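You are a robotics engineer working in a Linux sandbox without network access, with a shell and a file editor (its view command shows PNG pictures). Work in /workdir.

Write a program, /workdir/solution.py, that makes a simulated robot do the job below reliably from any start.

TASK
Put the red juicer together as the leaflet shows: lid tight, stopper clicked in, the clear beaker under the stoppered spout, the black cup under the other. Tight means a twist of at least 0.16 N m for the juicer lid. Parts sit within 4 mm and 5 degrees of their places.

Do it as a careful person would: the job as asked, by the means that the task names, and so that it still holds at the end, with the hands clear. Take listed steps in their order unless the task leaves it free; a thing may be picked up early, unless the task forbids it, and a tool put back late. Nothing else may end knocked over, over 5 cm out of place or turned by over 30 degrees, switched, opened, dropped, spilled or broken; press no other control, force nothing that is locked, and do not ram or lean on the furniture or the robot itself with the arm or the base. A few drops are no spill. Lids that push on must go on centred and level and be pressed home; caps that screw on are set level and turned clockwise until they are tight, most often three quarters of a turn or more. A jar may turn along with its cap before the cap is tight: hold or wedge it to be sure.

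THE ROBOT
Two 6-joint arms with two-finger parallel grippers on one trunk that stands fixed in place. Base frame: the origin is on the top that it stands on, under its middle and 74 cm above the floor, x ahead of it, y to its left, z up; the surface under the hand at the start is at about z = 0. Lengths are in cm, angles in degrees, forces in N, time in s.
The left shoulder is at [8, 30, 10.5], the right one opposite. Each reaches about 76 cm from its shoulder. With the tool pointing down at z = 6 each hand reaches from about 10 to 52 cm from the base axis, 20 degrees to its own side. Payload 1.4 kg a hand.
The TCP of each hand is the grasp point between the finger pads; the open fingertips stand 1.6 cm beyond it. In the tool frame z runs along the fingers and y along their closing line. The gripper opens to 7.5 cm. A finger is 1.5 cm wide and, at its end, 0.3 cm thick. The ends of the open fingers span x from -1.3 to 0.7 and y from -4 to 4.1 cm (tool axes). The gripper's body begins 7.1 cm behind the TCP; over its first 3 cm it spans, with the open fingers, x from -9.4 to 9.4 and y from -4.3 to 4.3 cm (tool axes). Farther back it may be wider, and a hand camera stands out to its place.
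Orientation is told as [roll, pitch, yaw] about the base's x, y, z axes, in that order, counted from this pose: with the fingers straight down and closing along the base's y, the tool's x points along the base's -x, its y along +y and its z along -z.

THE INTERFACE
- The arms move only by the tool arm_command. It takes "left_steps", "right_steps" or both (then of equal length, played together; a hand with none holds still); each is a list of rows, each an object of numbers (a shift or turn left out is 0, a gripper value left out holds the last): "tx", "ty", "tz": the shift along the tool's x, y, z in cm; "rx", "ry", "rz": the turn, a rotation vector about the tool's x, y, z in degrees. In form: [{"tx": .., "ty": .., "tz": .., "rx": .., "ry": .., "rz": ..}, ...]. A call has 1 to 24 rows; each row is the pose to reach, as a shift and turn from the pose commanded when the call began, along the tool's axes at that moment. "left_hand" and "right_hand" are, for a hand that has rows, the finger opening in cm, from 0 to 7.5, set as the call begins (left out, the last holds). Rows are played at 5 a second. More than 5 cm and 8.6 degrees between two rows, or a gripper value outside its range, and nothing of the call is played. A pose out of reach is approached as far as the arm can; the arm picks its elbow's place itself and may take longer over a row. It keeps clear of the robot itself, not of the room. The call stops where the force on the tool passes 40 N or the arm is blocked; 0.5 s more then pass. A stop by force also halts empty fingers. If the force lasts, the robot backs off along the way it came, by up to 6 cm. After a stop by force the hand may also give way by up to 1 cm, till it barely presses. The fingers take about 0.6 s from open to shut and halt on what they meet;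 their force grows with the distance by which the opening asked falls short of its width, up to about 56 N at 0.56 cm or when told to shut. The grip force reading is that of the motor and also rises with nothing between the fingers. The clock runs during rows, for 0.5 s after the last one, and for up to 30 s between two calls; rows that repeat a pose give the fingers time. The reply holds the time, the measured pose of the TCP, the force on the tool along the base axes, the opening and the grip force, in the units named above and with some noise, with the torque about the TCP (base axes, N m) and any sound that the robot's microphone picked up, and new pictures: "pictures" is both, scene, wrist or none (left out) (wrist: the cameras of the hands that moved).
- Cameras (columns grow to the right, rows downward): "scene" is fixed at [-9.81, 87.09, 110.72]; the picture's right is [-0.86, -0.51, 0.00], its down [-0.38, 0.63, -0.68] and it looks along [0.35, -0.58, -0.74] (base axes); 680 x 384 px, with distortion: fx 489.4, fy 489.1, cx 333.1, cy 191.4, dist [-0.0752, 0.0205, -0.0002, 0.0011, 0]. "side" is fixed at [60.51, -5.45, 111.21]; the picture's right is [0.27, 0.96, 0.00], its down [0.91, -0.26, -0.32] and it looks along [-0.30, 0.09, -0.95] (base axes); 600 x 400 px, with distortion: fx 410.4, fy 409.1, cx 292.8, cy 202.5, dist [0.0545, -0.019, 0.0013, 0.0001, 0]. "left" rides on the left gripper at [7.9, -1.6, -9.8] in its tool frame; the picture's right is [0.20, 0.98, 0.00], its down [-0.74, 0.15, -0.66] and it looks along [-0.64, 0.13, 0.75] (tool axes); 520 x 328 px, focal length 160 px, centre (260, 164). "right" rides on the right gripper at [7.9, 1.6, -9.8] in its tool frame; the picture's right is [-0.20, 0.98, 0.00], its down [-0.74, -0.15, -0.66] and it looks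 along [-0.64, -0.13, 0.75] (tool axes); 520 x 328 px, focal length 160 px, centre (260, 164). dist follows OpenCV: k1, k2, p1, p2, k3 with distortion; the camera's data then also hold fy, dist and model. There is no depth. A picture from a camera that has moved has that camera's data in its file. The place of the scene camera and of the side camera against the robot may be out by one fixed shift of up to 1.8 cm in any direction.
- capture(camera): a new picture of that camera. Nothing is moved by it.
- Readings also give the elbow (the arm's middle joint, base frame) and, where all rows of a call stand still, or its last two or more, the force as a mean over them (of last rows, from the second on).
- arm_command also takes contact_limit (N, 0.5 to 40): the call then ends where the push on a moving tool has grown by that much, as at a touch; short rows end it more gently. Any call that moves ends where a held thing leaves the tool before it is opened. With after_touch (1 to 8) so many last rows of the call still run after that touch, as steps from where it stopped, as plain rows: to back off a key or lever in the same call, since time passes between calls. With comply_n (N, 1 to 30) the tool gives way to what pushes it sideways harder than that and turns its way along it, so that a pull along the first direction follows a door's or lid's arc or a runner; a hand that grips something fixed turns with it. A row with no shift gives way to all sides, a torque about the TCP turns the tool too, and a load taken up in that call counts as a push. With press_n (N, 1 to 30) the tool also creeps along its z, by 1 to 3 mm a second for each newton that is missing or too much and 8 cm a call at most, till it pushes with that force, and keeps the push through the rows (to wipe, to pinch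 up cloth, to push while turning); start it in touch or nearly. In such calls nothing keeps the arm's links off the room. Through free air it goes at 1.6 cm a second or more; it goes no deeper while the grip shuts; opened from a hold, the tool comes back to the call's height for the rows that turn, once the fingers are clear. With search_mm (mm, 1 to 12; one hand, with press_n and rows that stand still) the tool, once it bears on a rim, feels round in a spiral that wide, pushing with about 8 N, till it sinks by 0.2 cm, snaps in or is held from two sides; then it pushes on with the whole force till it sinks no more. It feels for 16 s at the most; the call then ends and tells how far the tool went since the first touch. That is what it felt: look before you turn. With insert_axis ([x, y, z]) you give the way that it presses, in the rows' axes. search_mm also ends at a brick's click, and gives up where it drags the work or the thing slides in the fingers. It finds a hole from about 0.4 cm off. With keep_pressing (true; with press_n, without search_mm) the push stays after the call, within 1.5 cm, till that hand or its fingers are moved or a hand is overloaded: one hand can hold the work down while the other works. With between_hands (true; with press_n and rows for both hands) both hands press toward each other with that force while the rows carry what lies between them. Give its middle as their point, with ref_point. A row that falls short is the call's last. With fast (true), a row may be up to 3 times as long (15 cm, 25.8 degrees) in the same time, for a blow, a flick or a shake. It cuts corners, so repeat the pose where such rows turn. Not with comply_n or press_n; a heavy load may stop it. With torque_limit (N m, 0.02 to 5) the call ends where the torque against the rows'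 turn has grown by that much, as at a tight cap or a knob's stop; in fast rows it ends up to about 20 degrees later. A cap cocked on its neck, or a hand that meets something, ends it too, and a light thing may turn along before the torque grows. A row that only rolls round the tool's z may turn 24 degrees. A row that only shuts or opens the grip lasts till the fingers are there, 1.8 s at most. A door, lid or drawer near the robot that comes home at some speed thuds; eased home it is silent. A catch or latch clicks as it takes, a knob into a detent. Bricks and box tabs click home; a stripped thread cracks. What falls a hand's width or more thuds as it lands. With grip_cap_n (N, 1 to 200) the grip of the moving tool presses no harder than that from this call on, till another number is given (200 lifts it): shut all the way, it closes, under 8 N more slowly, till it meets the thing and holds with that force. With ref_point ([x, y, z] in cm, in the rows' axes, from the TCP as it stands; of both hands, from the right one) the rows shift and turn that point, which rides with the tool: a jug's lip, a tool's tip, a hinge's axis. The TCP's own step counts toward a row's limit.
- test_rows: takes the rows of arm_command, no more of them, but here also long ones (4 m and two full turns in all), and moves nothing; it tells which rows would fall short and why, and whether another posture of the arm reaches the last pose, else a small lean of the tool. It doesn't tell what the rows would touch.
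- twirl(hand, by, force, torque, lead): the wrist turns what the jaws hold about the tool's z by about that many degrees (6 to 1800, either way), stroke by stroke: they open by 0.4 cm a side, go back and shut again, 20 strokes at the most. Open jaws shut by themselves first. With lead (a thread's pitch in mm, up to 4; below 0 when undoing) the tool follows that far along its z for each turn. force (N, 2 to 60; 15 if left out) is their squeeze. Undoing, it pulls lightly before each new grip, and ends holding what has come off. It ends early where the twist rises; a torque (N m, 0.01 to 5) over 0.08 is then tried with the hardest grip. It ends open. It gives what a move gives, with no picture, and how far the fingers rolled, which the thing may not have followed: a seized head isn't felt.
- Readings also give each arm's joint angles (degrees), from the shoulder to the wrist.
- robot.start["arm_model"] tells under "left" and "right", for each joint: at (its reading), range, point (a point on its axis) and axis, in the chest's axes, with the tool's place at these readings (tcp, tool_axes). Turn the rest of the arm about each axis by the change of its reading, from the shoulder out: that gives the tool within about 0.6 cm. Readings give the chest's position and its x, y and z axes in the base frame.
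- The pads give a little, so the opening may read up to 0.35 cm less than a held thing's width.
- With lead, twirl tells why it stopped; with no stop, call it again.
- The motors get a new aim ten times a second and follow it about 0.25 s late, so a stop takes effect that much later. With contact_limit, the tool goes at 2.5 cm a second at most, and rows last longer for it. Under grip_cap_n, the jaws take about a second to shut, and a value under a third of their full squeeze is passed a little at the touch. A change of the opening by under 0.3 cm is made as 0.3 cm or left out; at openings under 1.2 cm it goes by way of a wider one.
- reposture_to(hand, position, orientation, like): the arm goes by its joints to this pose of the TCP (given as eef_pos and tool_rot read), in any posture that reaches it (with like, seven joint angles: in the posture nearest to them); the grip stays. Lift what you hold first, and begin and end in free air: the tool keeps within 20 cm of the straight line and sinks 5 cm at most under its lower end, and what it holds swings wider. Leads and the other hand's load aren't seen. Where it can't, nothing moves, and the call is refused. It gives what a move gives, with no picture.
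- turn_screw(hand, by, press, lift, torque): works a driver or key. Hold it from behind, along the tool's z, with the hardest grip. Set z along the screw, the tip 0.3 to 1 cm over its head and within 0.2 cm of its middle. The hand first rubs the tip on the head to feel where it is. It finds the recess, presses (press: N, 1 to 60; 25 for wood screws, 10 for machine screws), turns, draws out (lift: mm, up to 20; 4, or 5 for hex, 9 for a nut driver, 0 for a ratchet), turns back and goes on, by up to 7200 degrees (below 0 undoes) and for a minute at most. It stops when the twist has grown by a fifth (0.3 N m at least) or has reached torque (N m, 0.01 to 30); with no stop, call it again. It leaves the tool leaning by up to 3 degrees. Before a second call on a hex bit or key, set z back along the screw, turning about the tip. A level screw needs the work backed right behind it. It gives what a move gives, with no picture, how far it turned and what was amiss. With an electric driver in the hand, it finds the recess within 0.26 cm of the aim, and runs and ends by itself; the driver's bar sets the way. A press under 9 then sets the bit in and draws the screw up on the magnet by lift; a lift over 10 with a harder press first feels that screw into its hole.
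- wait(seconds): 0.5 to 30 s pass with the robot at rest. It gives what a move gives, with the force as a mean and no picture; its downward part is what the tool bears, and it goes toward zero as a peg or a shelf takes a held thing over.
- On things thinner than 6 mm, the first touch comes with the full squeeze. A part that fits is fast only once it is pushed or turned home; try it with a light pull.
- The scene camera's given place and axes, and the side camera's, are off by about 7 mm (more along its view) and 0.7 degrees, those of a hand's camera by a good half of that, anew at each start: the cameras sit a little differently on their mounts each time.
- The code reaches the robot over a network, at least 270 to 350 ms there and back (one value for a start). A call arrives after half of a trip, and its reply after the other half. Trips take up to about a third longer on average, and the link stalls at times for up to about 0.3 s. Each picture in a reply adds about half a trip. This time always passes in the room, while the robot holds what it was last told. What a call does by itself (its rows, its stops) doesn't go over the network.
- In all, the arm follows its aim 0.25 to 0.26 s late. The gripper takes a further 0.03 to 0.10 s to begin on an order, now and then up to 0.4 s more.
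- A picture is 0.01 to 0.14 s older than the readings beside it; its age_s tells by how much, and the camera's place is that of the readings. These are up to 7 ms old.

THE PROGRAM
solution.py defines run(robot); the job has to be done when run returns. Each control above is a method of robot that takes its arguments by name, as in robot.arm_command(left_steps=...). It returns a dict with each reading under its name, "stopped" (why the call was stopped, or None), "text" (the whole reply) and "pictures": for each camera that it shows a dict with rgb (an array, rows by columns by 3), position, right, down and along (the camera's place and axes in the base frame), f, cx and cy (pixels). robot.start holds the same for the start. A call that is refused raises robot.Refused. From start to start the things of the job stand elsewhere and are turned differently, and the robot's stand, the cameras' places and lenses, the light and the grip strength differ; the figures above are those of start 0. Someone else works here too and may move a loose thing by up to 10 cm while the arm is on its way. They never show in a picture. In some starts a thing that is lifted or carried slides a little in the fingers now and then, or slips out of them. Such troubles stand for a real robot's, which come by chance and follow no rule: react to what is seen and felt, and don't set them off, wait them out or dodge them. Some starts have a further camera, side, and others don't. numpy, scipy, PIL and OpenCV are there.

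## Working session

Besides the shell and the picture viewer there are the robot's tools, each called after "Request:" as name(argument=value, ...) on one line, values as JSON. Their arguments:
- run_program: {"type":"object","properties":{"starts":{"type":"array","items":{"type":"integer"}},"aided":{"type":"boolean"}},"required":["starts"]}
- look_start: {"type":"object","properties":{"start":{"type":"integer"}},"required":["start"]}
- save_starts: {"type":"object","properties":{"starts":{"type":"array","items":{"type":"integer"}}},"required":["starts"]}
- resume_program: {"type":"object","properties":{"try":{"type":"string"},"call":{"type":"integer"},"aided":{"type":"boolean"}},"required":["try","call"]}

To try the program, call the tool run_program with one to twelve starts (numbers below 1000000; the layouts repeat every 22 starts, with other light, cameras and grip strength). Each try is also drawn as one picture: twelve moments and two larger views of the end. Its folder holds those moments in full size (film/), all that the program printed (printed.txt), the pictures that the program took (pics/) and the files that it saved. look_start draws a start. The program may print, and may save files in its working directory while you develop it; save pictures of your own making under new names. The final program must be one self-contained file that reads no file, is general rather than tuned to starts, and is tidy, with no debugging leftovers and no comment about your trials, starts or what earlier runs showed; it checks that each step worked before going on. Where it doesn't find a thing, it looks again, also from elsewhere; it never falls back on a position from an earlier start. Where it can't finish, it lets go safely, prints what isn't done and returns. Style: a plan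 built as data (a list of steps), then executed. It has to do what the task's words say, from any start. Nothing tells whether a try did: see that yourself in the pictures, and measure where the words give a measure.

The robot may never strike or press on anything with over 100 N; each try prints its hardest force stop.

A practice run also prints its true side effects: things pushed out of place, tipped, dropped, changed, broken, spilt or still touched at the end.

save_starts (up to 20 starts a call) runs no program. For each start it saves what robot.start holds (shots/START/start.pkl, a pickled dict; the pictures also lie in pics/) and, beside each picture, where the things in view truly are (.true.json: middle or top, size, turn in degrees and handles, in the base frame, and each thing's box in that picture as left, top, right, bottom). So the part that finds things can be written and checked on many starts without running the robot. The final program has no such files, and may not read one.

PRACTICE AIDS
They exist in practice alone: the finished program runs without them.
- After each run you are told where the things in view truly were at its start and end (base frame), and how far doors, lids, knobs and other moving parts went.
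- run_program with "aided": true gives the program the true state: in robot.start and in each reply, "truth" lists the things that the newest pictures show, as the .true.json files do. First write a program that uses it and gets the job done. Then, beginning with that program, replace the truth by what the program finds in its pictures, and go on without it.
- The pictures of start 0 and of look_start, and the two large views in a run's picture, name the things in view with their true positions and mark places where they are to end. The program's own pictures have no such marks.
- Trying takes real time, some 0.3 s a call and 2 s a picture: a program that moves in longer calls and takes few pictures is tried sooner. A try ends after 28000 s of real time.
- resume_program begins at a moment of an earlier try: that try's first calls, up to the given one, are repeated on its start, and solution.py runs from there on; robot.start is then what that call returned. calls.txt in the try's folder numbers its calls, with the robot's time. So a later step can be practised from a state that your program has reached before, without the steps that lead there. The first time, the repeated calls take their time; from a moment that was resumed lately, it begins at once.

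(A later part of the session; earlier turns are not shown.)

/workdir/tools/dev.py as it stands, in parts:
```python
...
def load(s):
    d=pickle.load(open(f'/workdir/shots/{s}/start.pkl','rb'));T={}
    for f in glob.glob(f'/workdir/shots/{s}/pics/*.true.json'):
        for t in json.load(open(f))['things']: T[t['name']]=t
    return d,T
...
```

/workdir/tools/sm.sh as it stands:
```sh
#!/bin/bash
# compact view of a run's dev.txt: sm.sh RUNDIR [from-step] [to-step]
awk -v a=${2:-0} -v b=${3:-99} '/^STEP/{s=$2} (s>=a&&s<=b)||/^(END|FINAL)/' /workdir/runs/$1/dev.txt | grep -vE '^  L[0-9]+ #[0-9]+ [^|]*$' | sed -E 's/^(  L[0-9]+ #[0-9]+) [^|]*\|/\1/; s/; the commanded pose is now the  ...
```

Request:
run_program(starts=[44,46,48,58,59,60,62,63], aided=true)

```text
start 44: the program ran to its end; ended at 901 s after 447 calls; force stops 0; side effects: none; picture: runs/026_start44/film.png
truly, at the start (base frame, cm): juicer base middle [49.1, -4.4, 9.0], turned -102.0 degrees; juicer drum middle [42.3, 27.1, 3.8], turned -81.0 degrees; wiper frame middle [21.8, 31.4, 2.5], turned -93.0 degrees; juicer strainer middle [45.9, 9.5, 3.2], turned 85.0 degrees; auger middle [10.8, 0.5, 3.7], turned -179.0 degrees; hopper middle [21.3, -35.5, 2.6], turned 32.0 degrees; pusher middle [34.9, -2.7, 4.5], turned 76.0 degrees; juice beaker middle [25.5, 9.4, 5.3], turned 44.0 degrees; pulp cup middle [47.8, -39.8, 5.3], turned -130.0 degrees; juicer lid middle [52.0, -22.8, 3.8], turned 178.0 degrees; spout stopper middle [32.1, -26.6, 1.3], turned 60.0 degrees; leaflet middle [61.9, 29.0, 13.3], turned -90.0 degrees; beet shot bottle middle [37.0, -51.5, 4.1], turned -121.0 degrees; berry shot bottle middle [45.5, -52.0, 4.1], turned -80.0 degrees; carrot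 shot bottle middle [28.5, -51.0, 4.1], turned -84.0 degrees; melon shot bottle middle [43.0, -59.2, 4.1], turned -113.0 degrees
truly, at the end (base frame, cm): juicer base middle [49.8, -4.4, 9.0], turned -87.0 degrees; juicer drum middle [49.5, -4.1, 16.3], turned -88.0 degrees; wiper frame middle [48.4, -4.4, 15.6], turned -91.0 degrees; juicer strainer middle [48.3, -4.5, 16.3], turned 86.0 degrees; auger middle [48.4, -4.5, 16.8], turned 86.0 degrees; hopper middle [48.4, -4.3, 26.9], turned 133.0 degrees; pusher middle [48.4, -4.4, 25.8], turned 109.0 degrees; juice beaker middle [47.9, 6.2, 5.3], turned 98.0 degrees; pulp cup middle [48.9, -15.2, 5.3], turned -119.0 degrees; juicer lid middle [48.4, -4.3, 22.5], turned -91.0 degrees; spout stopper middle [48.0, 4.8, 16.2], turned 52.0 degrees; carrot shot bottle middle [28.5, -51.0, 4.1], turned -84.0 degrees; ginger shot bottle middle [26.0, -58.5, 4.1], turned -125.0 degrees; beet shot bottle middle [37.0, -51.5, 4.1], turned -121.0 degrees; coconut shot bottle middle [34.0, -59.0, 4.1], turned -117.0 degrees; kale shot bottle middle [26.0, -67.0, 4.1], turned -88.0 degrees
done

start 46: the program ran to its end; ended at 1269 s after 678 calls; force stops 0; side effects: none; picture: runs/026_start46/film.png
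truly, at the start (base frame, cm): juicer base middle [51.7, 10.5, 9.0], turned 10.0 degrees; juicer drum middle [41.2, 42.6, 3.8], turned -72.0 degrees; wiper frame middle [15.6, 47.4, 2.5], turned 171.0 degrees; juicer strainer middle [20.6, 30.8, 3.2], turned 7.0 degrees; auger middle [22.8, -4.1, 3.7], turned -102.0 degrees; hopper middle [20.6, -20.1, 2.6], turned 48.0 degrees; pusher middle [38.9, 10.5, 4.5], turned -114.0 degrees; juice beaker middle [14.4, 7.2, 5.3], turned 25.0 degrees; pulp cup middle [47.5, -25.7, 5.3], turned 155.0 degrees; juicer lid middle [43.7, -8.9, 3.8], turned -78.0 degrees; spout stopper middle [31.1, 17.1, 1.3], turned -9.0 degrees; beet shot bottle middle [37.0, -36.5, 4.1], turned -121.0 degrees; berry shot bottle middle [45.5, -37.0, 4.1], turned -80.0 degrees; carrot shot bottle middle [28.5, -36.0, 4.1], turned -84.0 degrees; melon shot bottle middle [43.0, -44.2, 4.1], turned -113.0 degrees; coconut shot bottle middle [34.0, -44.0, 4.1], turned -117.0 degrees
truly, at the end (base frame, cm): juicer base middle [54.8, 12.3, 9.0], turned -43.0 degrees; juicer drum middle [54.4, 12.4, 16.3], turned -43.0 degrees; wiper frame middle [53.8, 11.5, 15.6], turned 137.0 degrees; juicer strainer middle [53.8, 11.5, 16.3], turned -64.0 degrees; auger middle [53.8, 11.3, 16.8], turned -102.0 degrees; hopper middle [53.9, 11.4, 26.9], turned 81.0 degrees; pusher middle [53.9, 11.3, 25.8], turned -125.0 degrees; juice beaker middle [46.3, 19.2, 5.3], turned 159.0 degrees; pulp cup middle [61.7, 4.2, 5.3], turned -137.0 degrees; juicer lid middle [53.9, 11.4, 22.5], turned 60.0 degrees; spout stopper middle [47.1, 17.6, 16.2], turned 28.0 degrees; kale shot bottle middle [26.0, -52.0, 4.1], turned -88.0 degrees; ginger shot bottle middle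 [26.0, -43.5, 4.1], turned -125.0 degrees; coconut shot bottle middle [34.0, -44.0, 4.1], turned -117.0 degrees; carrot shot bottle middle [28.5, -36.0, 4.1], turned -84.0 degrees; beet shot bottle middle [37.0, -36.5, 4.1], turned -121.0 degrees
done

start 48: the program ran to its end; ended at 898 s after 476 calls; force stops 0; side effects: none; picture: runs/026_start48/film.png
truly, at the start (base frame, cm): juicer base middle [50.0, -1.0, 9.0], turned 176.0 degrees; juicer drum middle [40.6, 24.7, 3.8], turned -94.0 degrees; wiper frame middle [22.3, 38.7, 2.5], turned 115.0 degrees; juicer strainer middle [30.5, 6.3, 3.2], turned -63.0 degrees; auger middle [28.8, -8.1, 3.7], turned 76.0 degrees; hopper middle [24.4, -24.6, 2.6], turned -83.0 degrees; pusher middle [11.1, -0.1, 4.5], turned -7.0 degrees; juice beaker middle [20.9, 21.2, 5.3], turned 115.0 degrees; pulp cup middle [36.6, -37.5, 5.3], turned -178.0 degrees; juicer lid middle [51.6, -22.2, 3.8], turned -40.0 degrees; spout stopper middle [16.9, -2.1, 1.3], turned -95.0 degrees; beet shot bottle middle [37.0, -46.5, 4.1], turned -121.0 degrees; berry shot bottle middle [45.5, -47.0, 4.1], turned -80.0 degrees; carrot shot bottle middle [28.5, -46.0, 4.1], turned -84.0 degrees; leaflet middle [61.9, 34.0, 13.3], turned -90.0 degrees; melon shot bottle middle [43.0, -54.2, 4.1], turned -113.0 degrees
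truly, at the end (base frame, cm): juicer base middle [42.8, -0.1, 9.0], turned 99.0 degrees; juicer drum middle [43.2, -0.3, 16.3], turned 98.0 degrees; wiper frame middle [44.1, 0.0, 15.6], turned 96.0 degrees; juicer strainer middle [44.1, 0.0, 16.3], turned -83.0 degrees; auger middle [44.2, 0.2, 16.8], turned 98.0 degrees; hopper middle [44.2, 0.0, 26.9], turned -52.0 degrees; pusher middle [44.3, -0.1, 25.8], turned 80.0 degrees; juice beaker middle [45.9, -10.4, 5.3], turned 87.0 degrees; pulp cup middle [42.6, 10.8, 5.3], turned -161.0 degrees; juicer lid middle [44.2, 0.1, 22.5], turned 9.0 degrees; spout stopper middle [45.5, -9.1, 16.2], turned -127.0 degrees; carrot shot bottle middle [28.5, -46.0, 4.1], turned -84.0 degrees; ginger shot bottle middle [26.0, -53.5, 4.1], turned -125.0 degrees; coconut shot bottle middle [34.0, -54.0, 4.1], turned -117.0 degrees; beet shot bottle middle [37.0, -46.5, 4.1], turned -121.0 degrees; kale shot bottle middle [26.0, -62.0, 4.1], turned -88.0 degrees
done

start 58: the program ran to its end; ended at 1066 s after 579 calls; force stops 0; side effects: none; picture: runs/026_start58/film.png
truly, at the start (base frame, cm): juicer base middle [37.4, 17.9, 9.0], turned -177.0 degrees; juicer drum middle [42.7, 50.3, 3.8], turned -88.0 degrees; wiper frame middle [16.2, 65.0, 2.5], turned 129.0 degrees; juicer strainer middle [15.6, 41.2, 3.2], turned 57.0 degrees; auger middle [18.6, 17.5, 3.7], turned 134.0 degrees; hopper middle [35.9, 0.7, 2.6], turned -109.0 degrees; pusher middle [19.7, 7.5, 4.5], turned -132.0 degrees; juice beaker middle [28.0, 42.7, 5.3], turned 23.0 degrees; pulp cup middle [26.3, -18.2, 5.3], turned -14.0 degrees; juicer lid middle [54.9, 4.2, 3.8], turned -77.0 degrees; spout stopper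 middle [10.8, 0.1, 1.3], turned 117.0 degrees; beet shot bottle middle [37.0, -26.5, 4.1], turned -121.0 degrees; melon shot bottle middle [43.0, -34.2, 4.1], turned -113.0 degrees; berry shot bottle middle [45.5, -27.0, 4.1], turned -80.0 degrees; coconut shot bottle middle [34.0, -34.0, 4.1], turned -117.0 degrees; carrot shot bottle middle [28.5, -26.0, 4.1], turned -84.0 degrees
truly, at the end (base frame, cm): juicer base middle [36.0, 20.6, 9.0], turned 109.0 degrees; juicer drum middle [36.5, 20.5, 16.3], turned 108.0 degrees; wiper frame middle [37.5, 21.0, 15.6], turned 108.0 degrees; juicer strainer middle [37.6, 21.0, 16.3], turned -53.0 degrees; auger middle [37.4, 21.0, 16.8], turned 105.0 degrees; hopper middle [37.5, 21.0, 26.9], turned -143.0 degrees; pusher middle [37.6, 21.1, 25.8], turned -122.0 degrees; juice beaker middle [41.0, 10.9, 5.3], turned -13.0 degrees; pulp cup middle [33.9, 31.2, 5.3], turned -103.0 degrees; juicer lid middle [37.5, 21.0, 22.5], turned 18.0 degrees; spout stopper middle [40.3, 12.3, 16.2], turned 45.0 degrees; kale shot bottle middle [26.0, -42.0, 4.1], turned -88.0 degrees; ginger shot bottle middle [26.0, -33.5, 4.1], turned -125.0 degrees; coconut shot bottle middle [34.0, -34.0, 4.1], turned -117.0 degrees; week rack middle [41.0, -52.0, 1.5], turned -90.0 degrees; carrot shot bottle middle [28.5, -26.0, 4.1], turned -84.0 degrees
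done

start 59: the program ran to its end; ended at 1196 s after 638 calls; force stops 0; side effects: none; picture: runs/026_start59/film.png
truly, at the start (base frame, cm): juicer base middle [39.5, -17.8, 9.0], turned -92.0 degrees; juicer drum middle [42.8, 11.6, 3.8], turned -86.0 degrees; wiper frame middle [23.7, 22.9, 2.5], turned 128.0 degrees; juicer strainer middle [18.0, 7.3, 3.2], turned 175.0 degrees; auger middle [20.1, -22.5, 3.7], turned -77.0 degrees; hopper middle [15.6, -56.2, 2.6], turned -34.0 degrees; pusher middle [22.8, -34.2, 4.5], turned -27.0 degrees; juice beaker middle [28.0, -2.0, 5.3], turned -89.0 degrees; pulp cup middle [55.5, -51.9, 5.3], turned -179.0 degrees; juicer lid middle [44.6, -36.6, 3.8], turned -155.0 degrees; spout stopper middle [48.7, -50.5, 1.3], turned 62.0 degrees; carrot shot bottle middle [28.5, -66.0, 4.1], turned -84.0 degrees; ginger shot bottle middle [26.0, -73.5, 4.1], turned -125.0 degrees; beet shot bottle middle [37.0, -66.5, 4.1], turned -121.0 degrees; coconut shot bottle middle [34.0, -74.0, 4.1], turned -117.0 degrees; kale shot bottle middle [26.0, -82.0, 4.1], turned -88.0 degrees
truly, at the end (base frame, cm): juicer base middle [39.5, -17.8, 9.0], turned -92.0 degrees; juicer drum middle [39.1, -17.4, 16.3], turned -94.0 degrees; wiper frame middle [37.9, -17.7, 15.6], turned 86.0 degrees; juicer strainer middle [37.9, -17.7, 16.3], turned 109.0 degrees; auger middle [38.0, -17.8, 16.8], turned -33.0 degrees; hopper middle [37.9, -17.6, 26.9], turned 112.0 degrees; pusher middle [38.0, -17.6, 25.8], turned 58.0 degrees; juice beaker middle [38.8, -7.0, 5.3], turned -44.0 degrees; pulp cup middle [37.4, -28.5, 5.3], turned -140.0 degrees; juicer lid middle [38.0, -17.6, 22.5], turned -58.0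 degrees; spout stopper middle [38.6, -8.4, 16.2], turned 110.0 degrees; orange slice middle [25.2, 52.9, 1.7], turned -90.0 degrees; pineapple ring middle [33.6, 52.9, 1.7], turned 111.0 degrees; kiwi slice middle [16.8, 52.9, 1.7], turned 178.0 degrees; pineapple ring middle [25.2, 61.3, 1.7], turned -23.0 degrees; orange slice middle [33.6, 61.3, 1.7], turned 44.0 degrees
done

start 60: the program ran to its end; ended at 843 s after 353 calls; force stops 0; side effects: none; picture: runs/026_start60/film.png
truly, at the start (base frame, cm): juicer base middle [53.6, 9.3, 9.0], turned 130.0 degrees; juicer drum middle [40.7, 34.7, 3.8], turned -79.0 degrees; wiper frame middle [13.9, 50.6, 2.5], turned -109.0 degrees; juicer strainer middle [20.1, 18.5, 3.2], turned -76.0 degrees; auger middle [35.4, 10.4, 3.7], turned -119.0 degrees; hopper middle [17.7, -10.0, 2.6], turned -12.0 degrees; pusher middle [15.5, 3.3, 4.5], turned 84.0 degrees; juice beaker middle [22.4, 36.7, 5.3], turned 66.0 degrees; pulp cup middle [45.3, -26.4, 5.3], turned 143.0 degrees; juicer lid middle [40.6, -10.3, 3.8], turned -11.0 degrees; spout stopper middle [25.5, -29.2, 1.3], turned 123.0 degrees; beet shot bottle middle [37.0, -36.5, 4.1], turned -121.0 degrees; berry shot bottle middle [45.5, -37.0, 4.1], turned -80.0 degrees; carrot shot bottle middle [28.5, -36.0, 4.1], turned -84.0 degrees; melon shot bottle middle [43.0, -44.2, 4.1], turned -113.0 degrees; coconut shot bottle middle [34.0, -44.0, 4.1], turned -117.0 degrees
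truly, at the end (base frame, cm): juicer base middle [46.2, 7.6, 9.0], turned 92.0 degrees; juicer drum middle [46.6, 7.5, 16.3], turned 93.0 degrees; wiper frame middle [47.6, 7.9, 15.6], turned 86.0 degrees; juicer strainer middle [47.6, 7.9, 16.3], turned -164.0 degrees; auger middle [47.6, 7.7, 16.8], turned -100.0 degrees; hopper middle [17.7, -10.0, 2.6], turned -12.0 degrees; pusher middle [15.5, 3.3, 4.5], turned 84.0 degrees; juice beaker middle [22.4, 36.7, 5.3], turned 66.0 degrees; pulp cup middle [45.3, -26.4, 5.3], turned 143.0 degrees; juicer lid middle [40.6, -10.3, 3.8], turned -11.0 degrees; spout stopper middle [25.5, -29.2, 1.3], turned 123.0 degrees; kale shot bottle middle [26.0, -52.0, 4.1], turned -88.0 degrees; ginger shot bottle middle [26.0, -43.5, 4.1], turned -125.0 degrees; coconut shot bottle middle [34.0, -44.0, 4.1], turned -117.0 degrees; carrot shot bottle middle [28.5, -36.0, 4.1], turned -84.0 degrees; beet shot bottle middle [37.0, -36.5, 4.1], turned -121.0 degrees
GAVE UP at 5 put the auger in

start 62: the program ran to its end; ended at 936 s after 468 calls; force stops 0; side effects: none; picture: runs/026_start62/film.png
truly, at the start (base frame, cm): juicer base middle [44.4, -6.8, 9.0], turned 95.0 degrees; juicer drum middle [43.1, 21.9, 3.8], turned -84.0 degrees; wiper frame middle [24.5, 34.3, 2.5], turned -55.0 degrees; juicer strainer middle [32.4, -21.2, 3.2], turned -4.0 degrees; auger middle [12.7, 1.6, 3.7], turned -146.0 degrees; hopper middle [24.4, -42.2, 2.6], turned -164.0 degrees; pusher middle [16.5, -20.0, 4.5], turned -166.0 degrees; juice beaker middle [26.5, 13.0, 5.3], turned -168.0 degrees; pulp cup middle [52.7, -42.2, 5.3], turned -101.0 degrees; juicer lid middle [51.9, -23.5, 3.8], turned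 89.0 degrees; spout stopper middle [35.9, -44.4, 1.3], turned 93.0 degrees; carrot shot bottle middle [28.5, -56.0, 4.1], turned -84.0 degrees; ginger shot bottle middle [26.0, -63.5, 4.1], turned -125.0 degrees; beet shot bottle middle [37.0, -56.5, 4.1], turned -121.0 degrees; coconut shot bottle middle [34.0, -64.0, 4.1], turned -117.0 degrees; leaflet middle [61.9, 24.0, 13.3], turned -90.0 degrees
truly, at the end (base frame, cm): juicer base middle [44.4, -6.8, 9.0], turned 94.0 degrees; juicer drum middle [44.6, -6.9, 16.3], turned 94.0 degrees; wiper frame middle [45.7, -6.6, 15.6], turned -86.0 degrees; juicer strainer middle [45.7, -6.6, 16.3], turned 48.0 degrees; auger middle [45.7, -6.7, 16.8], turned 94.0 degrees; hopper middle [45.7, -6.6, 26.9], turned -151.0 degrees; pusher middle [45.8, -6.6, 25.8], turned -99.0 degrees; juice beaker middle [46.6, -17.0, 5.3], turned 145.0 degrees; pulp cup middle [45.1, 4.0, 5.3], turned -128.0 degrees; juicer lid middle [45.7, -6.6, 22.5], turned 120.0 degrees; spout stopper middle [46.4, -15.8, 16.2], turned -114.0 degrees; carrot shot bottle middle [28.5, -56.0, 4.1], turned -84.0 degrees; beet shot bottle middle [37.0, -56.5, 4.1], turned -121.0 degrees; ginger shot bottle middle [26.0, -63.5, 4.1], turned -125.0 degrees; orange slice middle [25.2, 62.9, 1.7], turned -90.0 degrees; coconut shot bottle middle [34.0, -64.0, 4.1], turned -117.0 degrees
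done

start 63: the program ran to its end; ended at 1913 s after 1040 calls; force stops 0; side effects: none; picture: runs/026_start63/film.png
truly, at the start (base frame, cm): juicer base middle [44.9, -16.0, 9.0], turned -90.0 degrees; juicer drum middle [43.1, 11.9, 3.8], turned -84.0 degrees; wiper frame middle [19.5, 22.5, 2.5], turned 80.0 degrees; juicer strainer middle [25.8, -4.6, 3.2], turned 122.0 degrees; auger middle [20.4, -15.9, 3.7], turned -82.0 degrees; hopper middle [15.9, -50.4, 2.6], turned -11.0 degrees; pusher middle [37.1, -54.8, 4.5], turned 5.0 degrees; juice beaker middle [14.0, 7.5, 5.3], turned 53.0 degrees; pulp cup middle [46.6, -56.4, 5.3], turned 112.0 degrees; juicer lid middle [48.3, -37.3, 3.8], turned -153.0 degrees; spout stopper middle [28.4, -29.8, 1.3], turned 114.0 degrees; carrot shot bottle middle [28.5, -66.0, 4.1], turned -84.0 degrees; ginger shot bottle middle [26.0, -73.5, 4.1], turned -125.0 degrees; beet shot bottle middle [37.0, -66.5, 4.1], turned -121.0 degrees; coconut shot bottle middle [34.0, -74.0, 4.1], turned -117.0 degrees; kale shot bottle middle [26.0, -82.0, 4.1], turned -88.0 degrees
truly, at the end (base frame, cm): juicer base middle [44.9, -16.0, 9.0], turned -91.0 degrees; juicer drum middle [44.6, -15.7, 16.3], turned -92.0 degrees; wiper frame middle [43.5, -15.9, 15.6], turned 91.0 degrees; juicer strainer middle [43.5, -15.8, 16.3], turned 149.0 degrees; auger middle [43.4, -16.0, 16.8], turned -101.0 degrees; hopper middle [43.5, -15.9, 26.9], turned 127.0 degrees; pusher middle [43.6, -15.9, 25.8], turned 25.0 degrees; juice beaker middle [43.2, -4.7, 5.3], turned 134.0 degrees; pulp cup middle [46.6, -56.4, 5.3], turned 112.0 degrees; juicer lid middle [43.5, -15.9, 22.5], turned -51.0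 degrees; spout stopper middle [43.8, -6.7, 16.2], turned 113.0 degrees; carrot shot bottle middle [28.5, -66.0, 4.1], turned -84.0 degrees; beet shot bottle middle [37.0, -66.5, 4.1], turned -121.0 degrees; ginger shot bottle middle [26.0, -73.5, 4.1], turned -125.0 degrees; leaflet middle [61.9, 14.0, 13.3], turned -90.0 degrees; coconut shot bottle middle [34.0, -74.0, 4.1], turned -117.0 degrees
GAVE UP at 11 stand the beaker under the stoppered spout
```

```bash
cd /workdir; for s in 44 46 48 58 59 60 62 63; do echo "== $s"; grep -E "^(Could|FINAL|END)|best_course|placed|aside|nopath" runs/026_start$s/dev.txt | cut -c1-170 | awk '!/placed/ || n++<4'; done
```

```text
== 44
  best_course 15(0 0) base (47.0 -3.1) -102 cpu38
  best_course 15(0 0) base (47.4 -3.8) -98 cpu45
  best_course stay base (47.5 -3.9) -88 cpu47
Could not put the auger in: the fingers did not close on the auger.
  placed #402 bea true(-10.7 0.1 0.0) t0 err(-0.1 -0.2 -0.0) t0
  placed #442 cup true(10.7 -0.0 0.0) t0 err(0.0 0.1 0.0) t0
FINAL dru0.12 wip0.04 str0.18 aug0.13 lid0.21 hop0.00 pus0.10 sto0.12 bea0.14 cup0.07
END done call 447 sim897 real1739 cpu107 MB326
== 46
  best_course -59(0 0) base (52.0 9.3) 10 cpu65
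  best_course stay base (53.9 11.4) -42 cpu67
Could not put the auger in: the fingers did not close on the auger.
Could not screw the lid tight: the left hand lost the grip.
  placed #535 bea true(-10.4 0.5 0.0) t0 err(-0.0 -0.1 0.0) t0
  placed #578 bea true(-11.1 -0.0 0.0) t0 err(0.1 -0.0 0.0) t0
  placed #618 cup true(10.6 0.2 0.0) t0 err(0.1 -0.1 -0.0) t0
  placed #672 bea true(-10.9 0.7 0.0) t0 err(0.0 -0.5 0.0) t0
FINAL dru0.19 wip0.06 str0.06 aug0.15 lid0.22 hop0.00 pus0.10 sto0.14 !!bea(-0.1 0.7 0.0)y0 t0 cup0.31
END done call 678 sim1266 real2667 cpu150 MB362
== 48
  best_course -75(-5 0) base (50.7 0.3) 176 cpu63
  best_course stay base (44.8 0.2) 101 cpu65
Could not put the auger in: the fingers did not close on the auger.
Could not put the auger in: the fingers did not close on the auger.
Could not put the auger in: the fingers did not close on the auger.
  placed #432 bea true(-10.7 -0.0 0.0) t0 err(-0.1 -0.1 0.0) t0
  placed #471 cup true(10.8 -0.1 0.0) t0 err(0.1 0.1 -0.0) t0
FINAL dru0.06 wip0.17 str0.17 aug0.13 lid0.21 hop0.10 pus0.22 sto0.08 bea0.14 cup0.08
END done call 476 sim895 real1787 cpu131 MB282
== 58
  best_course -90(0 0) base (37.5 19.5) -177 cpu63
  best_course stay base (37.4 21.0) 109 cpu66
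Could not set the lid on: the left hand lost the lid.
  placed #378 bea true(-10.7 -0.3 0.0) t0 err(-0.3 0.1 -0.0) t0
  placed #427 bea true(-11.5 -1.0 0.0) t0 err(-0.2 0.1 0.0) t0
  placed #464 bea true(-11.0 0.1 0.0) t0 err(-0.1 -0.1 0.0) t0
  placed #509 bea true(-10.8 -0.1 0.0) t0 err(-0.1 0.0 0.0) t0
Could not stand the cup under the other spout: the left hand lost the cup.
FINAL dru0.11 wip0.07 str0.15 aug0.09 lid0.21 hop0.00 pus0.14 sto0.05 bea0.14 cup0.10
END done call 579 sim1063 real2030 cpu170 MB323
== 59
  best_course stay base (38.1 -17.8) -92 cpu33
  placed #392 bea true(-11.3 0.0 0.0) t0 err(0.1 -0.2 0.0) t0
  placed #438 bea true(-11.2 0.7 0.0) t0 err(0.1 -0.3 0.0) t0
  placed #475 bea true(-11.2 0.2 0.0) t0 err(0.1 -0.3 0.0) t0
  placed #520 bea true(-11.2 -1.0 0.0) t0 err(0.3 -0.0 0.0) t0
Could not stand the beaker under the stoppered spout: the beaker does not sit right.
FINAL dru0.21 wip0.18 str0.18 aug0.25 lid0.21 hop0.10 pus0.00 sto0.08 bea0.35 cup0.30
END done call 638 sim1193 real2182 cpu141 MB319
== 60
  best_course -30(-7 -7) base (55.2 10.8) 130 cpu67
  best_course -15(-4 -4) base (55.6 9.0) 113 cpu99
  best_course -15(-10 0) base (55.7 8.4) 108 cpu150
 aside #46 auger
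  best_course 0(-5 0) base (52.5 7.7) 95 cpu165
  best_course 0(-5 0) base (52.4 8.2) 99 cpu181
  best_course 0(-5 0) base (52.2 9.0) 102 cpu200
  best_course -15(-5 0) base (51.9 9.9) 105 cpu221
  best_course 0(-5 0) base (51.5 8.3) 90 cpu239
Could not stand the base so that both spouts can be reached: the base does not get to where it is needed.
  best_course 0(-5 0) base (51.4 8.6) 91 cpu251
  best_course stay base (47.9 8.9) 93 cpu253
Could not put the auger in: the fingers did not close on the auger.
Could not put the auger in: the fingers did not close on the auger.
Could not put the auger in: no grip takes the auger to its place.
Could not put the auger in: no grip takes the auger to its place.
FINAL dru0.14 !!wip(0.1 0.1 0.0)y-7 t0 str0.14 aug0.12 !!lid(-17.7 8.0 -19.0)y0 t0 !!hop(-22.5 -4.1 -5.5)y0 t0 !!pus(-27.2 8.6 -2.5)y0 t0 !!sto(-26.6 24.1 -14.9)y0 t0 !!b
END GAVE UP at 5 put the auger in call 353 sim837 real1683 cpu287 MB371
== 62
  best_course stay base (45.3 -7.6) 95 cpu32
  placed #422 bea true(-10.3 -0.1 0.0) t0 err(-0.3 -0.1 0.0) t0
  placed #463 cup true(10.7 -0.0 0.0) t0 err(-0.1 -0.1 -0.0) t0
FINAL dru0.19 wip0.03 str0.03 aug0.11 lid0.20 hop0.00 pus0.10 sto0.10 !!bea(0.5 -0.1 0.0)y0 t0 cup0.08
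END done call 468 sim933 real1846 cpu111 MB383
== 63
  best_course stay base (42.8 -16.1) -90 cpu31
  placed #352 bea true(-11.0 -0.1 0.0) t0 err(-0.1 -0.1 -0.0) t0
  placed #396 bea true(-11.1 0.0 0.0) t0 err(-0.0 -0.1 -0.0) t0
  placed #444 bea true(-11.2 0.1 0.0) t0 err(-0.1 -0.2 -0.0) t0
  placed #491 bea true(-11.1 -0.4 0.0) t0 err(0.0 0.0 -0.0) t0
Could not stand the beaker under the stoppered spout: the beaker does not sit right.
Could not stand the beaker under the stoppered spout: the beaker does not sit right.
Could not stand the beaker under the stoppered spout: the beaker does not sit right.
Could not stand the beaker under the stoppered spout: the beaker does not sit right.
FINAL dru0.09 wip0.01 str0.09 aug0.15 lid0.20 hop0.00 pus0.10 sto0.06 !!bea(-0.5 -0.5 0.0)y0 t0 !!cup(29.6 3.8 0.0)y0 t0
END GAVE UP at 11 stand the beaker under the stoppered spout call 1040 sim1909 real3337 cpu248 MB284
```

```bash
cd /workdir && W=135 tools/sm.sh 026_start63 11 11 | head -62
```

```text
STEP 11 fit beaker call 307 sim594 real1119 cpu65
 transfer #309 beaker left tilt45 from (13 7 -0) to base
  squeeze #318 beaker 0.55
  L68 #320 bea true(-22.5 -29.7 2.6) t1 err(0.7 -0.6 0.1) t2
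  escape #320 2
  escape #320 5
  L69 #322 bea true(-14.3 0.1 0.6) t3 err(0.1 -0.2 0.2) t2
  lower #328 h0.02 floor-2.0 off (0.40 -0.28) F (1 -1 2)
  L70 #331 bea true(-10.9 0.1 0.0) t1 err(0.1 -0.0 0.0) t0
   aim_again #335 h0.54
  L71 #342 bea true(-11.0 -0.1 0.0) t0 err(0.1 0.0 -0.0) t0
  L73 #342 bea true(-11.0 -0.1 0.0) t0 err(0.1 0.0 -0.0) t0
  L74 #347 bea true(-11.0 -0.1 0.0) t0 err(0.1 0.0 -0.0) t0
  L76 #347 bea true(-11.0 -0.1 0.0) t0 err(0.0 -0.0 -0.0) t0
  L77 #352 bea true(-11.0 -0.1 0.0) t0 err(-0.0 -0.1 -0.0) t0
  L79 #352 bea true(-11.0 -0.1 0.0) t0 err(-0.1 -0.1 -0.0) t0
  placed #352 bea true(-11.0 -0.1 0.0) t0 err(-0.1 -0.1 -0.0) t0
 transfer #354 beaker left tilt50 from (43 -5 0) to base
  squeeze #364 beaker 0.59
  L84 #367 bea true(-11.6 0.3 0.4) t3 err(0.3 -0.6 0.2) t1
  lower #372 h0.05 floor-2.0 off (0.36 -0.31) F (-1 -0 1)
  L85 #375 bea true(-11.1 0.7 -0.1) t3 err(0.1 -0.1 0.3) t2
   aim_again #379 h0.54
  L86 #386 bea true(-11.1 0.0 0.0) t0 err(0.1 -0.0 -0.0) t0
  L88 #386 bea true(-11.1 0.0 0.0) t0 err(0.1 -0.1 -0.0) t0
  L89 #391 bea true(-11.1 0.0 0.0) t0 err(0.1 -0.1 -0.0) t0
  L91 #391 bea true(-11.1 0.0 0.0) t0 err(0.0 -0.1 -0.0) t0
  L92 #396 bea true(-11.1 0.0 0.0) t0 err(0.0 -0.1 -0.0) t0
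  L94 #396 bea true(-11.1 0.0 0.0) t0 err(-0.0 -0.1 -0.0) t0
  placed #396 bea true(-11.1 0.0 0.0) t0 err(-0.0 -0.1 -0.0) t0
 transfer #398 beaker left tilt50 from (43 -5 0) to base
  locate #400 beaker
  find #404 beaker True (43.1 -5.0)
  squeeze #410 beaker 0.53
  L101 #414 bea true(-11.3 0.5 0.5) t1 err(0.1 -0.3 0.1) t0
  lower #420 h0.10 floor-2.0 off (0.31 -0.39) F (3 -1 2)
  L102 #423 bea true(-10.8 0.5 0.0) t1 err(0.1 -0.1 0.1) t1
   aim_again #427 h0.40
  L103 #434 bea true(-11.2 0.1 0.0) t0 err(0.1 -0.1 -0.0) t0
  L105 #434 bea true(-11.2 0.1 0.0) t0 err(0.0 -0.1 -0.0) t0
  L106 #439 bea true(-11.2 0.1 0.0) t0 err(0.0 -0.1 -0.0) t0
  L108 #439 bea true(-11.2 0.1 0.0) t0 err(-0.0 -0.2 -0.0) t0
  L109 #444 bea true(-11.2 0.1 0.0) t0 err(-0.0 -0.2 -0.0) t0
  L111 #444 bea true(-11.2 0.1 0.0) t0 err(-0.1 -0.2 -0.0) t0
  placed #444 bea true(-11.2 0.1 0.0) t0 err(-0.1 -0.2 -0.0) t0
 transfer #446 beaker left tilt50 from (43 -5 0) to base
  locate #448 beaker
  find #452 beaker True (43.0 -4.9)
  squeeze #459 beaker 0.55
  L118 #463 bea true(-11.6 0.3 0.5) t3 err(0.0 0.3 0.2) t3
  lower #467 h-0.00 floor-2.0 off (0.42 -0.48) F (0 -1 1)
  L119 #470 bea true(-10.8 -0.2 -0.1) t2 err(0.1 0.3 0.2) t0
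   aim_again #474 h0.42
  L120 #481 bea true(-11.1 -0.4 0.0) t0 err(0.2 0.0 -0.0) t0
  L121 #481 bea true(-11.1 -0.4 0.0) t0 err(0.2 0.0 -0.0) t0
  L122 #481 bea true(-11.1 -0.4 0.0) t0 err(0.2 0.0 -0.0) t0
  L123 #486 bea true(-11.1 -0.4 0.0) t0 err(0.2 0.0 -0.0) t0
  L124 #486 bea true(-11.1 -0.4 0.0) t0 err(0.2 0.0 -0.0) t0
  L125 #486 bea true(-11.1 -0.4 0.0) t0 err(0.2 0.0 -0.0) t0
  L126 #491 bea true(-11.1 -0.4 0.0) t0 err(0.0 0.0 -0.0) t0
  L128 #491 bea true(-11.1 -0.4 0.0) t0 err(0.0 0.0 -0.0) t0
  placed #491 bea true(-11.1 -0.4 0.0) t0 err(0.0 0.0 -0.0) t0
```

```bash
cd /workdir && ls runs/026_start46 | grep -v -E "^(ov_|ck)" ; ls runs/026_start46/film; ls start0 start0/pics; tools/py -c "
from PIL import Image
print(Image.open('runs/026_start46/film.png').size)"; tools/py -c "
import json,glob
d=json.load(open(glob.glob('shots/0/pics/*side*.true.json')[0]))
print(json.dumps(d)[:900])"
```

```text
calls.txt
dev.txt
film
film.png
log.pkl
pics
printed.txt
solution.py
00_0s.png
01_70s.png
02_190s.png
03_290s.png
04_478s.png
05_716s.png
06_905s.png
07_1014s.png
08_1156s.png
09_1225s.png
10_1256s.png
11_1269s.png
start0:
pics

start0/pics:
000_left.json
000_left.png
000_right.json
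000_right.png
000_scene.json
000_scene.png
000_side.json
000_side.png
(1280, 1000)
{"time_s": 0.0, "things": [{"name": "juicer base", "centre": [49.1, -4.4, 9.0], "size": [12.4, 15.8, 18.0], "yaw": -102.0, "tilt": 0, "foot_top_z": [0.0, 18.0], "box": [254, 260, 304, 328]}, {"name": "juicer drum", "centre": [42.3, 27.1, 3.8], "size": [21.1, 15.0, 7.5], "yaw": -81.0, "tilt": 0, "foot_top_z": [0.0, 7.5], "box": [346, 207, 408, 269]}, {"name": "wiper frame", "centre": [21.8, 31.4, 2.5], "size": [11.9, 11.9, 5.0], "yaw": -93.0, "tilt": 0, "foot_top_z": [0.0, 5.0], "box": [354, 150, 395, 190]}, {"name": "juicer strainer", "centre": [45.9, 9.5, 3.2], "size": [8.2, 8.2, 6.4], "yaw": 85.0, "tilt": 0, "foot_top_z": [0.0, 6.4], "box": [313, 251, 345, 284]}, {"name": "auger", "centre": [10.8, 0.5, 3.7], "size": [6.5, 6.5, 7.4], "yaw": -179.0, "tilt": 0, "foot_top_z": [0.0, 7.4], "box": [250, 146, 272, 172]}, {"name": "hopper", "centre": [21.3, -35.5, 2.6], "size": [11.0, 11.0, 5.2
```

View /workdir/runs/026_start46/film.png

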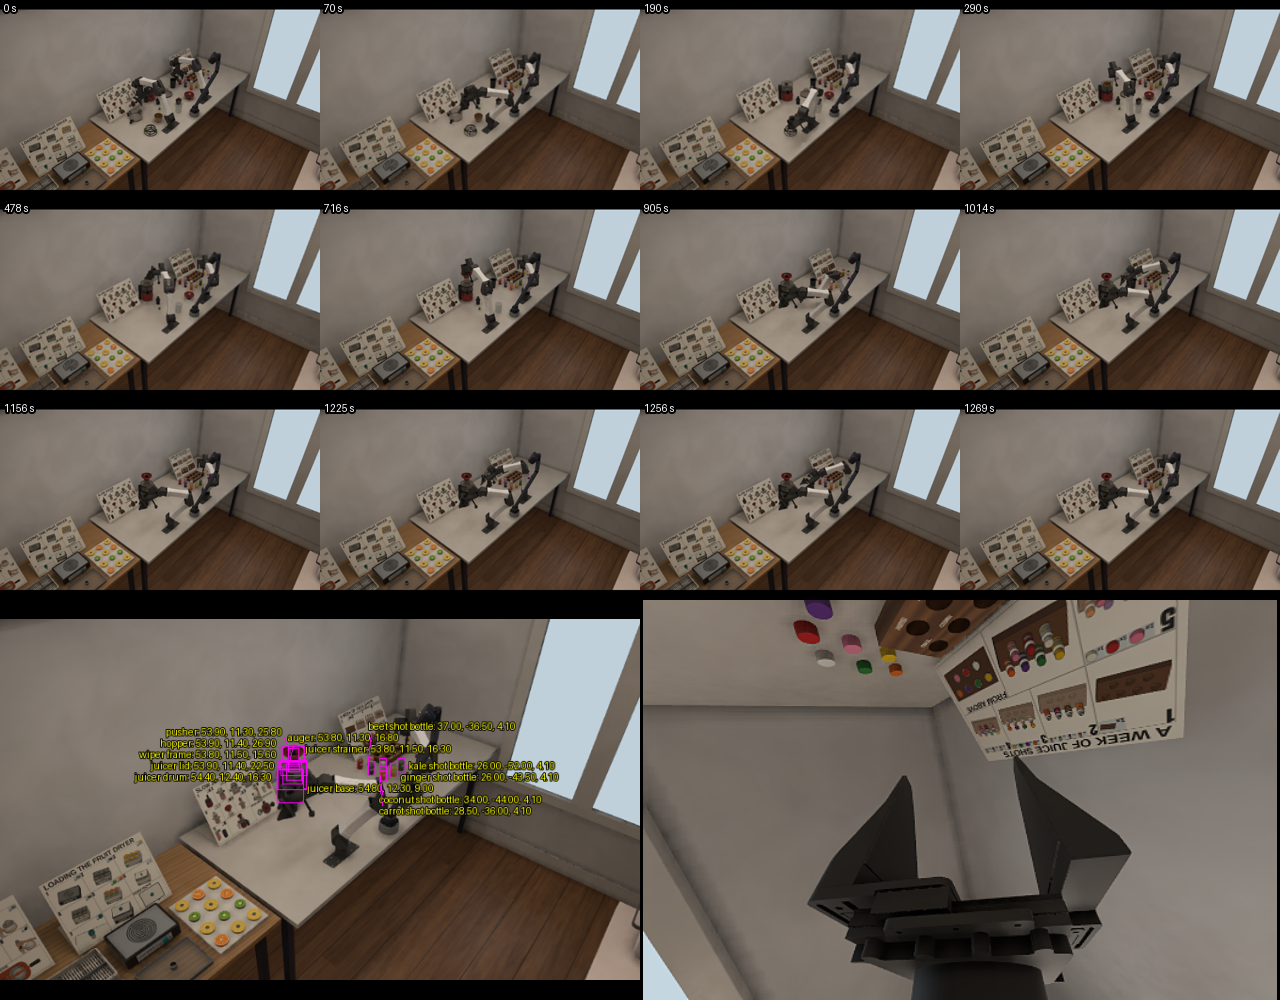

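```bash
cd /workdir && awk '/^STEP 13/,0' runs/026_start46/dev.txt | sed -E 's/ (wip|str|aug|pus|hop|lid|sto)[0-9]+//g' | cut -c1-140 | tail -24; awk '/^STEP 11/,/^STEP 12/' runs/026_start62/dev.txt | sed -E 's/ (wip|str|aug|pus|hop|lid|sto)[0-9]+//g'| cut -c1-140 | tail -20
```

```text
  L134 #631 
  find #631 beaker True (45.2 18.7)
  squeeze #636 beaker 0.59
  L135 #639 bas61 dru66 bea39 | bea true(-11.3 -0.2 0.4) t3 err(0.1 -0.2 0.2) t1
  lower #642 h0.12 floor-2.0 off (0.22 -0.14) F (0 0 1)
  L136 #645 bas52 dru76 bea45 | bea true(-10.9 0.4 0.0) t3 err(0.0 -0.3 0.3) t0
   aim_again #649 h0.43
  L137 #657 bas64 dru72 bea61 cup98 | bea true(-10.9 0.7 0.0) t0 err(-0.0 -0.6 0.0) t0
  L138 #657 bas91 dru34
  L139 #657 bas57 dru80 bea42 cup99 | bea true(-10.9 0.7 0.0) t0 err(-0.0 -0.6 0.0) t0
  L140 #662 bas57 dru85 bea42 | bea true(-10.9 0.7 0.0) t0 err(-0.0 -0.6 0.0) t0
  L141 #662 bas91 bea38 | bea true(-10.9 0.7 0.0) t0 err(-0.0 -0.6 0.0) t0
  L142 #662 bas58 dru78 bea54 cup99 | bea true(-10.9 0.7 0.0) t0 err(-0.0 -0.6 0.0) t0
  L143 #666 bas81 dru78 bea23 | bea true(-10.9 0.7 0.0) t0 err(-0.0 -0.6 0.0) t0
  L144 #666 bas94 dru47 bea39 | bea true(-10.9 0.7 0.0) t0 err(-0.0 -0.6 0.0) t0
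  L145 #666 bas55 dru78 bea52 cup98 | bea true(-10.9 0.7 0.0) t0 err(-0.0 -0.6 0.0) t0
  L146 #672 bas73 dru78 bea54 | bea true(-10.9 0.7 0.0) t0 err(0.0 -0.5 0.0) t0
  L147 #672 bas91 dru33
  L148 #672 bas57 dru79 bea43 cup99 | bea true(-10.9 0.7 0.0) t0 err(0.0 -0.5 0.0) t0
  placed #672 bea true(-10.9 0.7 0.0) t0 err(0.0 -0.5 0.0) t0
  L149 #676 bas91 dru33
  L150 #676 bas58 dru81 bea42 cup99
FINAL dru0.19.06.06.15.22.00.10.14 !!bea(-0.1 0.7 0.0)y0 t0 cup0.31
END done call 678 sim1266 real2667 cpu150 MB362
  escape #389 5
  L79 #392 bas65 dru78 bea52 cup98 | bea true(-13.6 -0.5 0.4) t6 err(-0.2 0.1 0.5) t3
  lower #396 h0.18 floor-2.0 off (0.39 0.09) F (-4 0 -0)
  L80 #399 bas66 dru63 bea62 cup91 | bea true(-10.2 -0.4 0.1) t3 err(-0.3 -0.1 0.4) t2
   aim_again #401 h0.55
  L81 #408 bas61 dru84 bea59 cup100 | bea true(-10.3 -0.1 0.0) t0 err(-0.4 -0.0 -0.0) t0
  L82 #408 bas76 dru57 cup74 bea63 | bea true(-10.3 -0.1 0.0) t0 err(-0.4 -0.1 -0.0) t0
  L83 #408 bas73 dru66 bea68 cup100 | bea true(-10.3 -0.1 0.0) t0 err(-0.4 -0.1 -0.0) t0
  L84 #413 dru85 bas71 bea45 | bea true(-10.3 -0.1 0.0) t0 err(-0.4 -0.1 -0.0) t0
  L85 #413 bas72 dru57 cup75 bea62 | bea true(-10.3 -0.1 0.0) t0 err(-0.4 -0.1 -0.0) t0
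  L86 #413 bas16 dru60 bea74 cup100 | bea true(-10.3 -0.1 0.0) t0 err(-0.4 -0.1 -0.0) t0
  L87 #418 bas62 dru63 bea42 | bea true(-10.3 -0.1 0.0) t0 err(-0.4 -0.1 -0.0) t0
  L88 #418 bas22 dru14 cup70
  L89 #418 bas72 dru65 bea47 | bea true(-10.3 -0.1 0.0) t0 err(-0.4 -0.1 -0.0) t0
  L90 #422 bas77 dru84 bea59 | bea true(-10.3 -0.1 0.0) t0 err(-0.3 -0.1 0.0) t0
  L91 #422 bas74 dru56 cup73 bea62 | bea true(-10.3 -0.1 0.0) t0 err(-0.3 -0.1 0.0) t0
  L92 #422 bas75 dru66 bea76 cup96 | bea true(-10.3 -0.1 0.0) t0 err(-0.3 -0.1 0.0) t0
  placed #422 bea true(-10.3 -0.1 0.0) t0 err(-0.3 -0.1 0.0) t0
   = bea true(-10.3 -0.1 0.0) t0 err(-0.3 -0.1 0.0) t0
STEP 12 fit cup call 422 sim846 real1708 cpu98
```

```bash
cd /workdir && cat tools/pic.py tools/dev.py | head -70; cat > /tmp/z.py <<'E'
from dev import *
from pic import pic
ims=[]
for run,ns in (('026_start46',(137,140,143,146)),('026_start62',(81,84,87,90))):
    for n in ns:
        im=cv2.imread('runs/%s/ov_%03d.jpg'%(run,n));h,w=im.shape[:2];ims.append(im[h//2-190:h//2+210,w//2-190:w//2+190])
cv2.imwrite('view/a.png',np.vstack([np.hstack(ims[:4]),np.hstack(ims[4:])]))
E
tools/py /tmp/z.py
```

```text
import glob,pickle,cv2,numpy as np
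def pic(run,n):
    """the picture taken at harness call n"""
    L=[x for x in pickle.load(open(f'/workdir/runs/{run}/log.pkl','rb')) if x[1]=='capture']
    fs=sorted(glob.glob(f'/workdir/runs/{run}/pics/*.png'));fs=fs[len(fs)-len(L):]
    f=dict(zip([x[0] for x in L],fs))[n];im=cv2.imread(f)
    return im[::-1,::-1] if im.shape[1]==520 else im
import sys; sys.path.insert(0,'/workdir/src')
import pickle,json,glob,os,time,cv2,numpy as np
np.set_printoptions(precision=2,suppress=True,linewidth=170)
from geometry import *
NAMES={'juicer base':'base','juicer drum':'drum','wiper frame':'wiper','juicer strainer':'strainer','auger':'auger','hopper':'hopper','pusher':'pusher','juice beaker':'beaker','pulp cup':'cup','juicer lid':'lid','spout stopper':'stopper'}
OFF={'base':(0,1.43),'drum':(-.23,1.09)}
def load(s):
    d=pickle.load(open(f'/workdir/shots/{s}/start.pkl','rb'));T={}
    for f in glob.glob(f'/workdir/shots/{s}/pics/*.true.json'):
        for t in json.load(open(f))['things']: T[t['name']]=t
    return d,T
def save(name,rgb): cv2.imwrite('/workdir/view/'+name,cv2.cvtColor(np.ascontiguousarray(rgb),cv2.COLOR_RGB2BGR))
def true_poses(truth,tilt=3):
    return {NAMES[t['name']]:standing(*t['centre'][:2],t['foot_top_z'][0],t['yaw'])@standing(*-np.array(OFF.get(NAMES[t['name']],(0.,0.)))) for t in truth if t['name'] in NAMES and t['tilt']<tilt}
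def true_clutter(truth):
    from parts import circle
    P=[[500,0,0]];D=None
    for t in truth:
        if 'bottle' in t['name']: P+=[np.r_[t['centre'][:2],z] for z in range(0,9,2)]
        if t['name']=='leaflet': D=t['centre'][1]
    if D is not None: P+=[(52.3+z*.5,D+y,z) for y in range(-20,21,2) for z in range(0,27,2)]
    return np.array(P,float)
```

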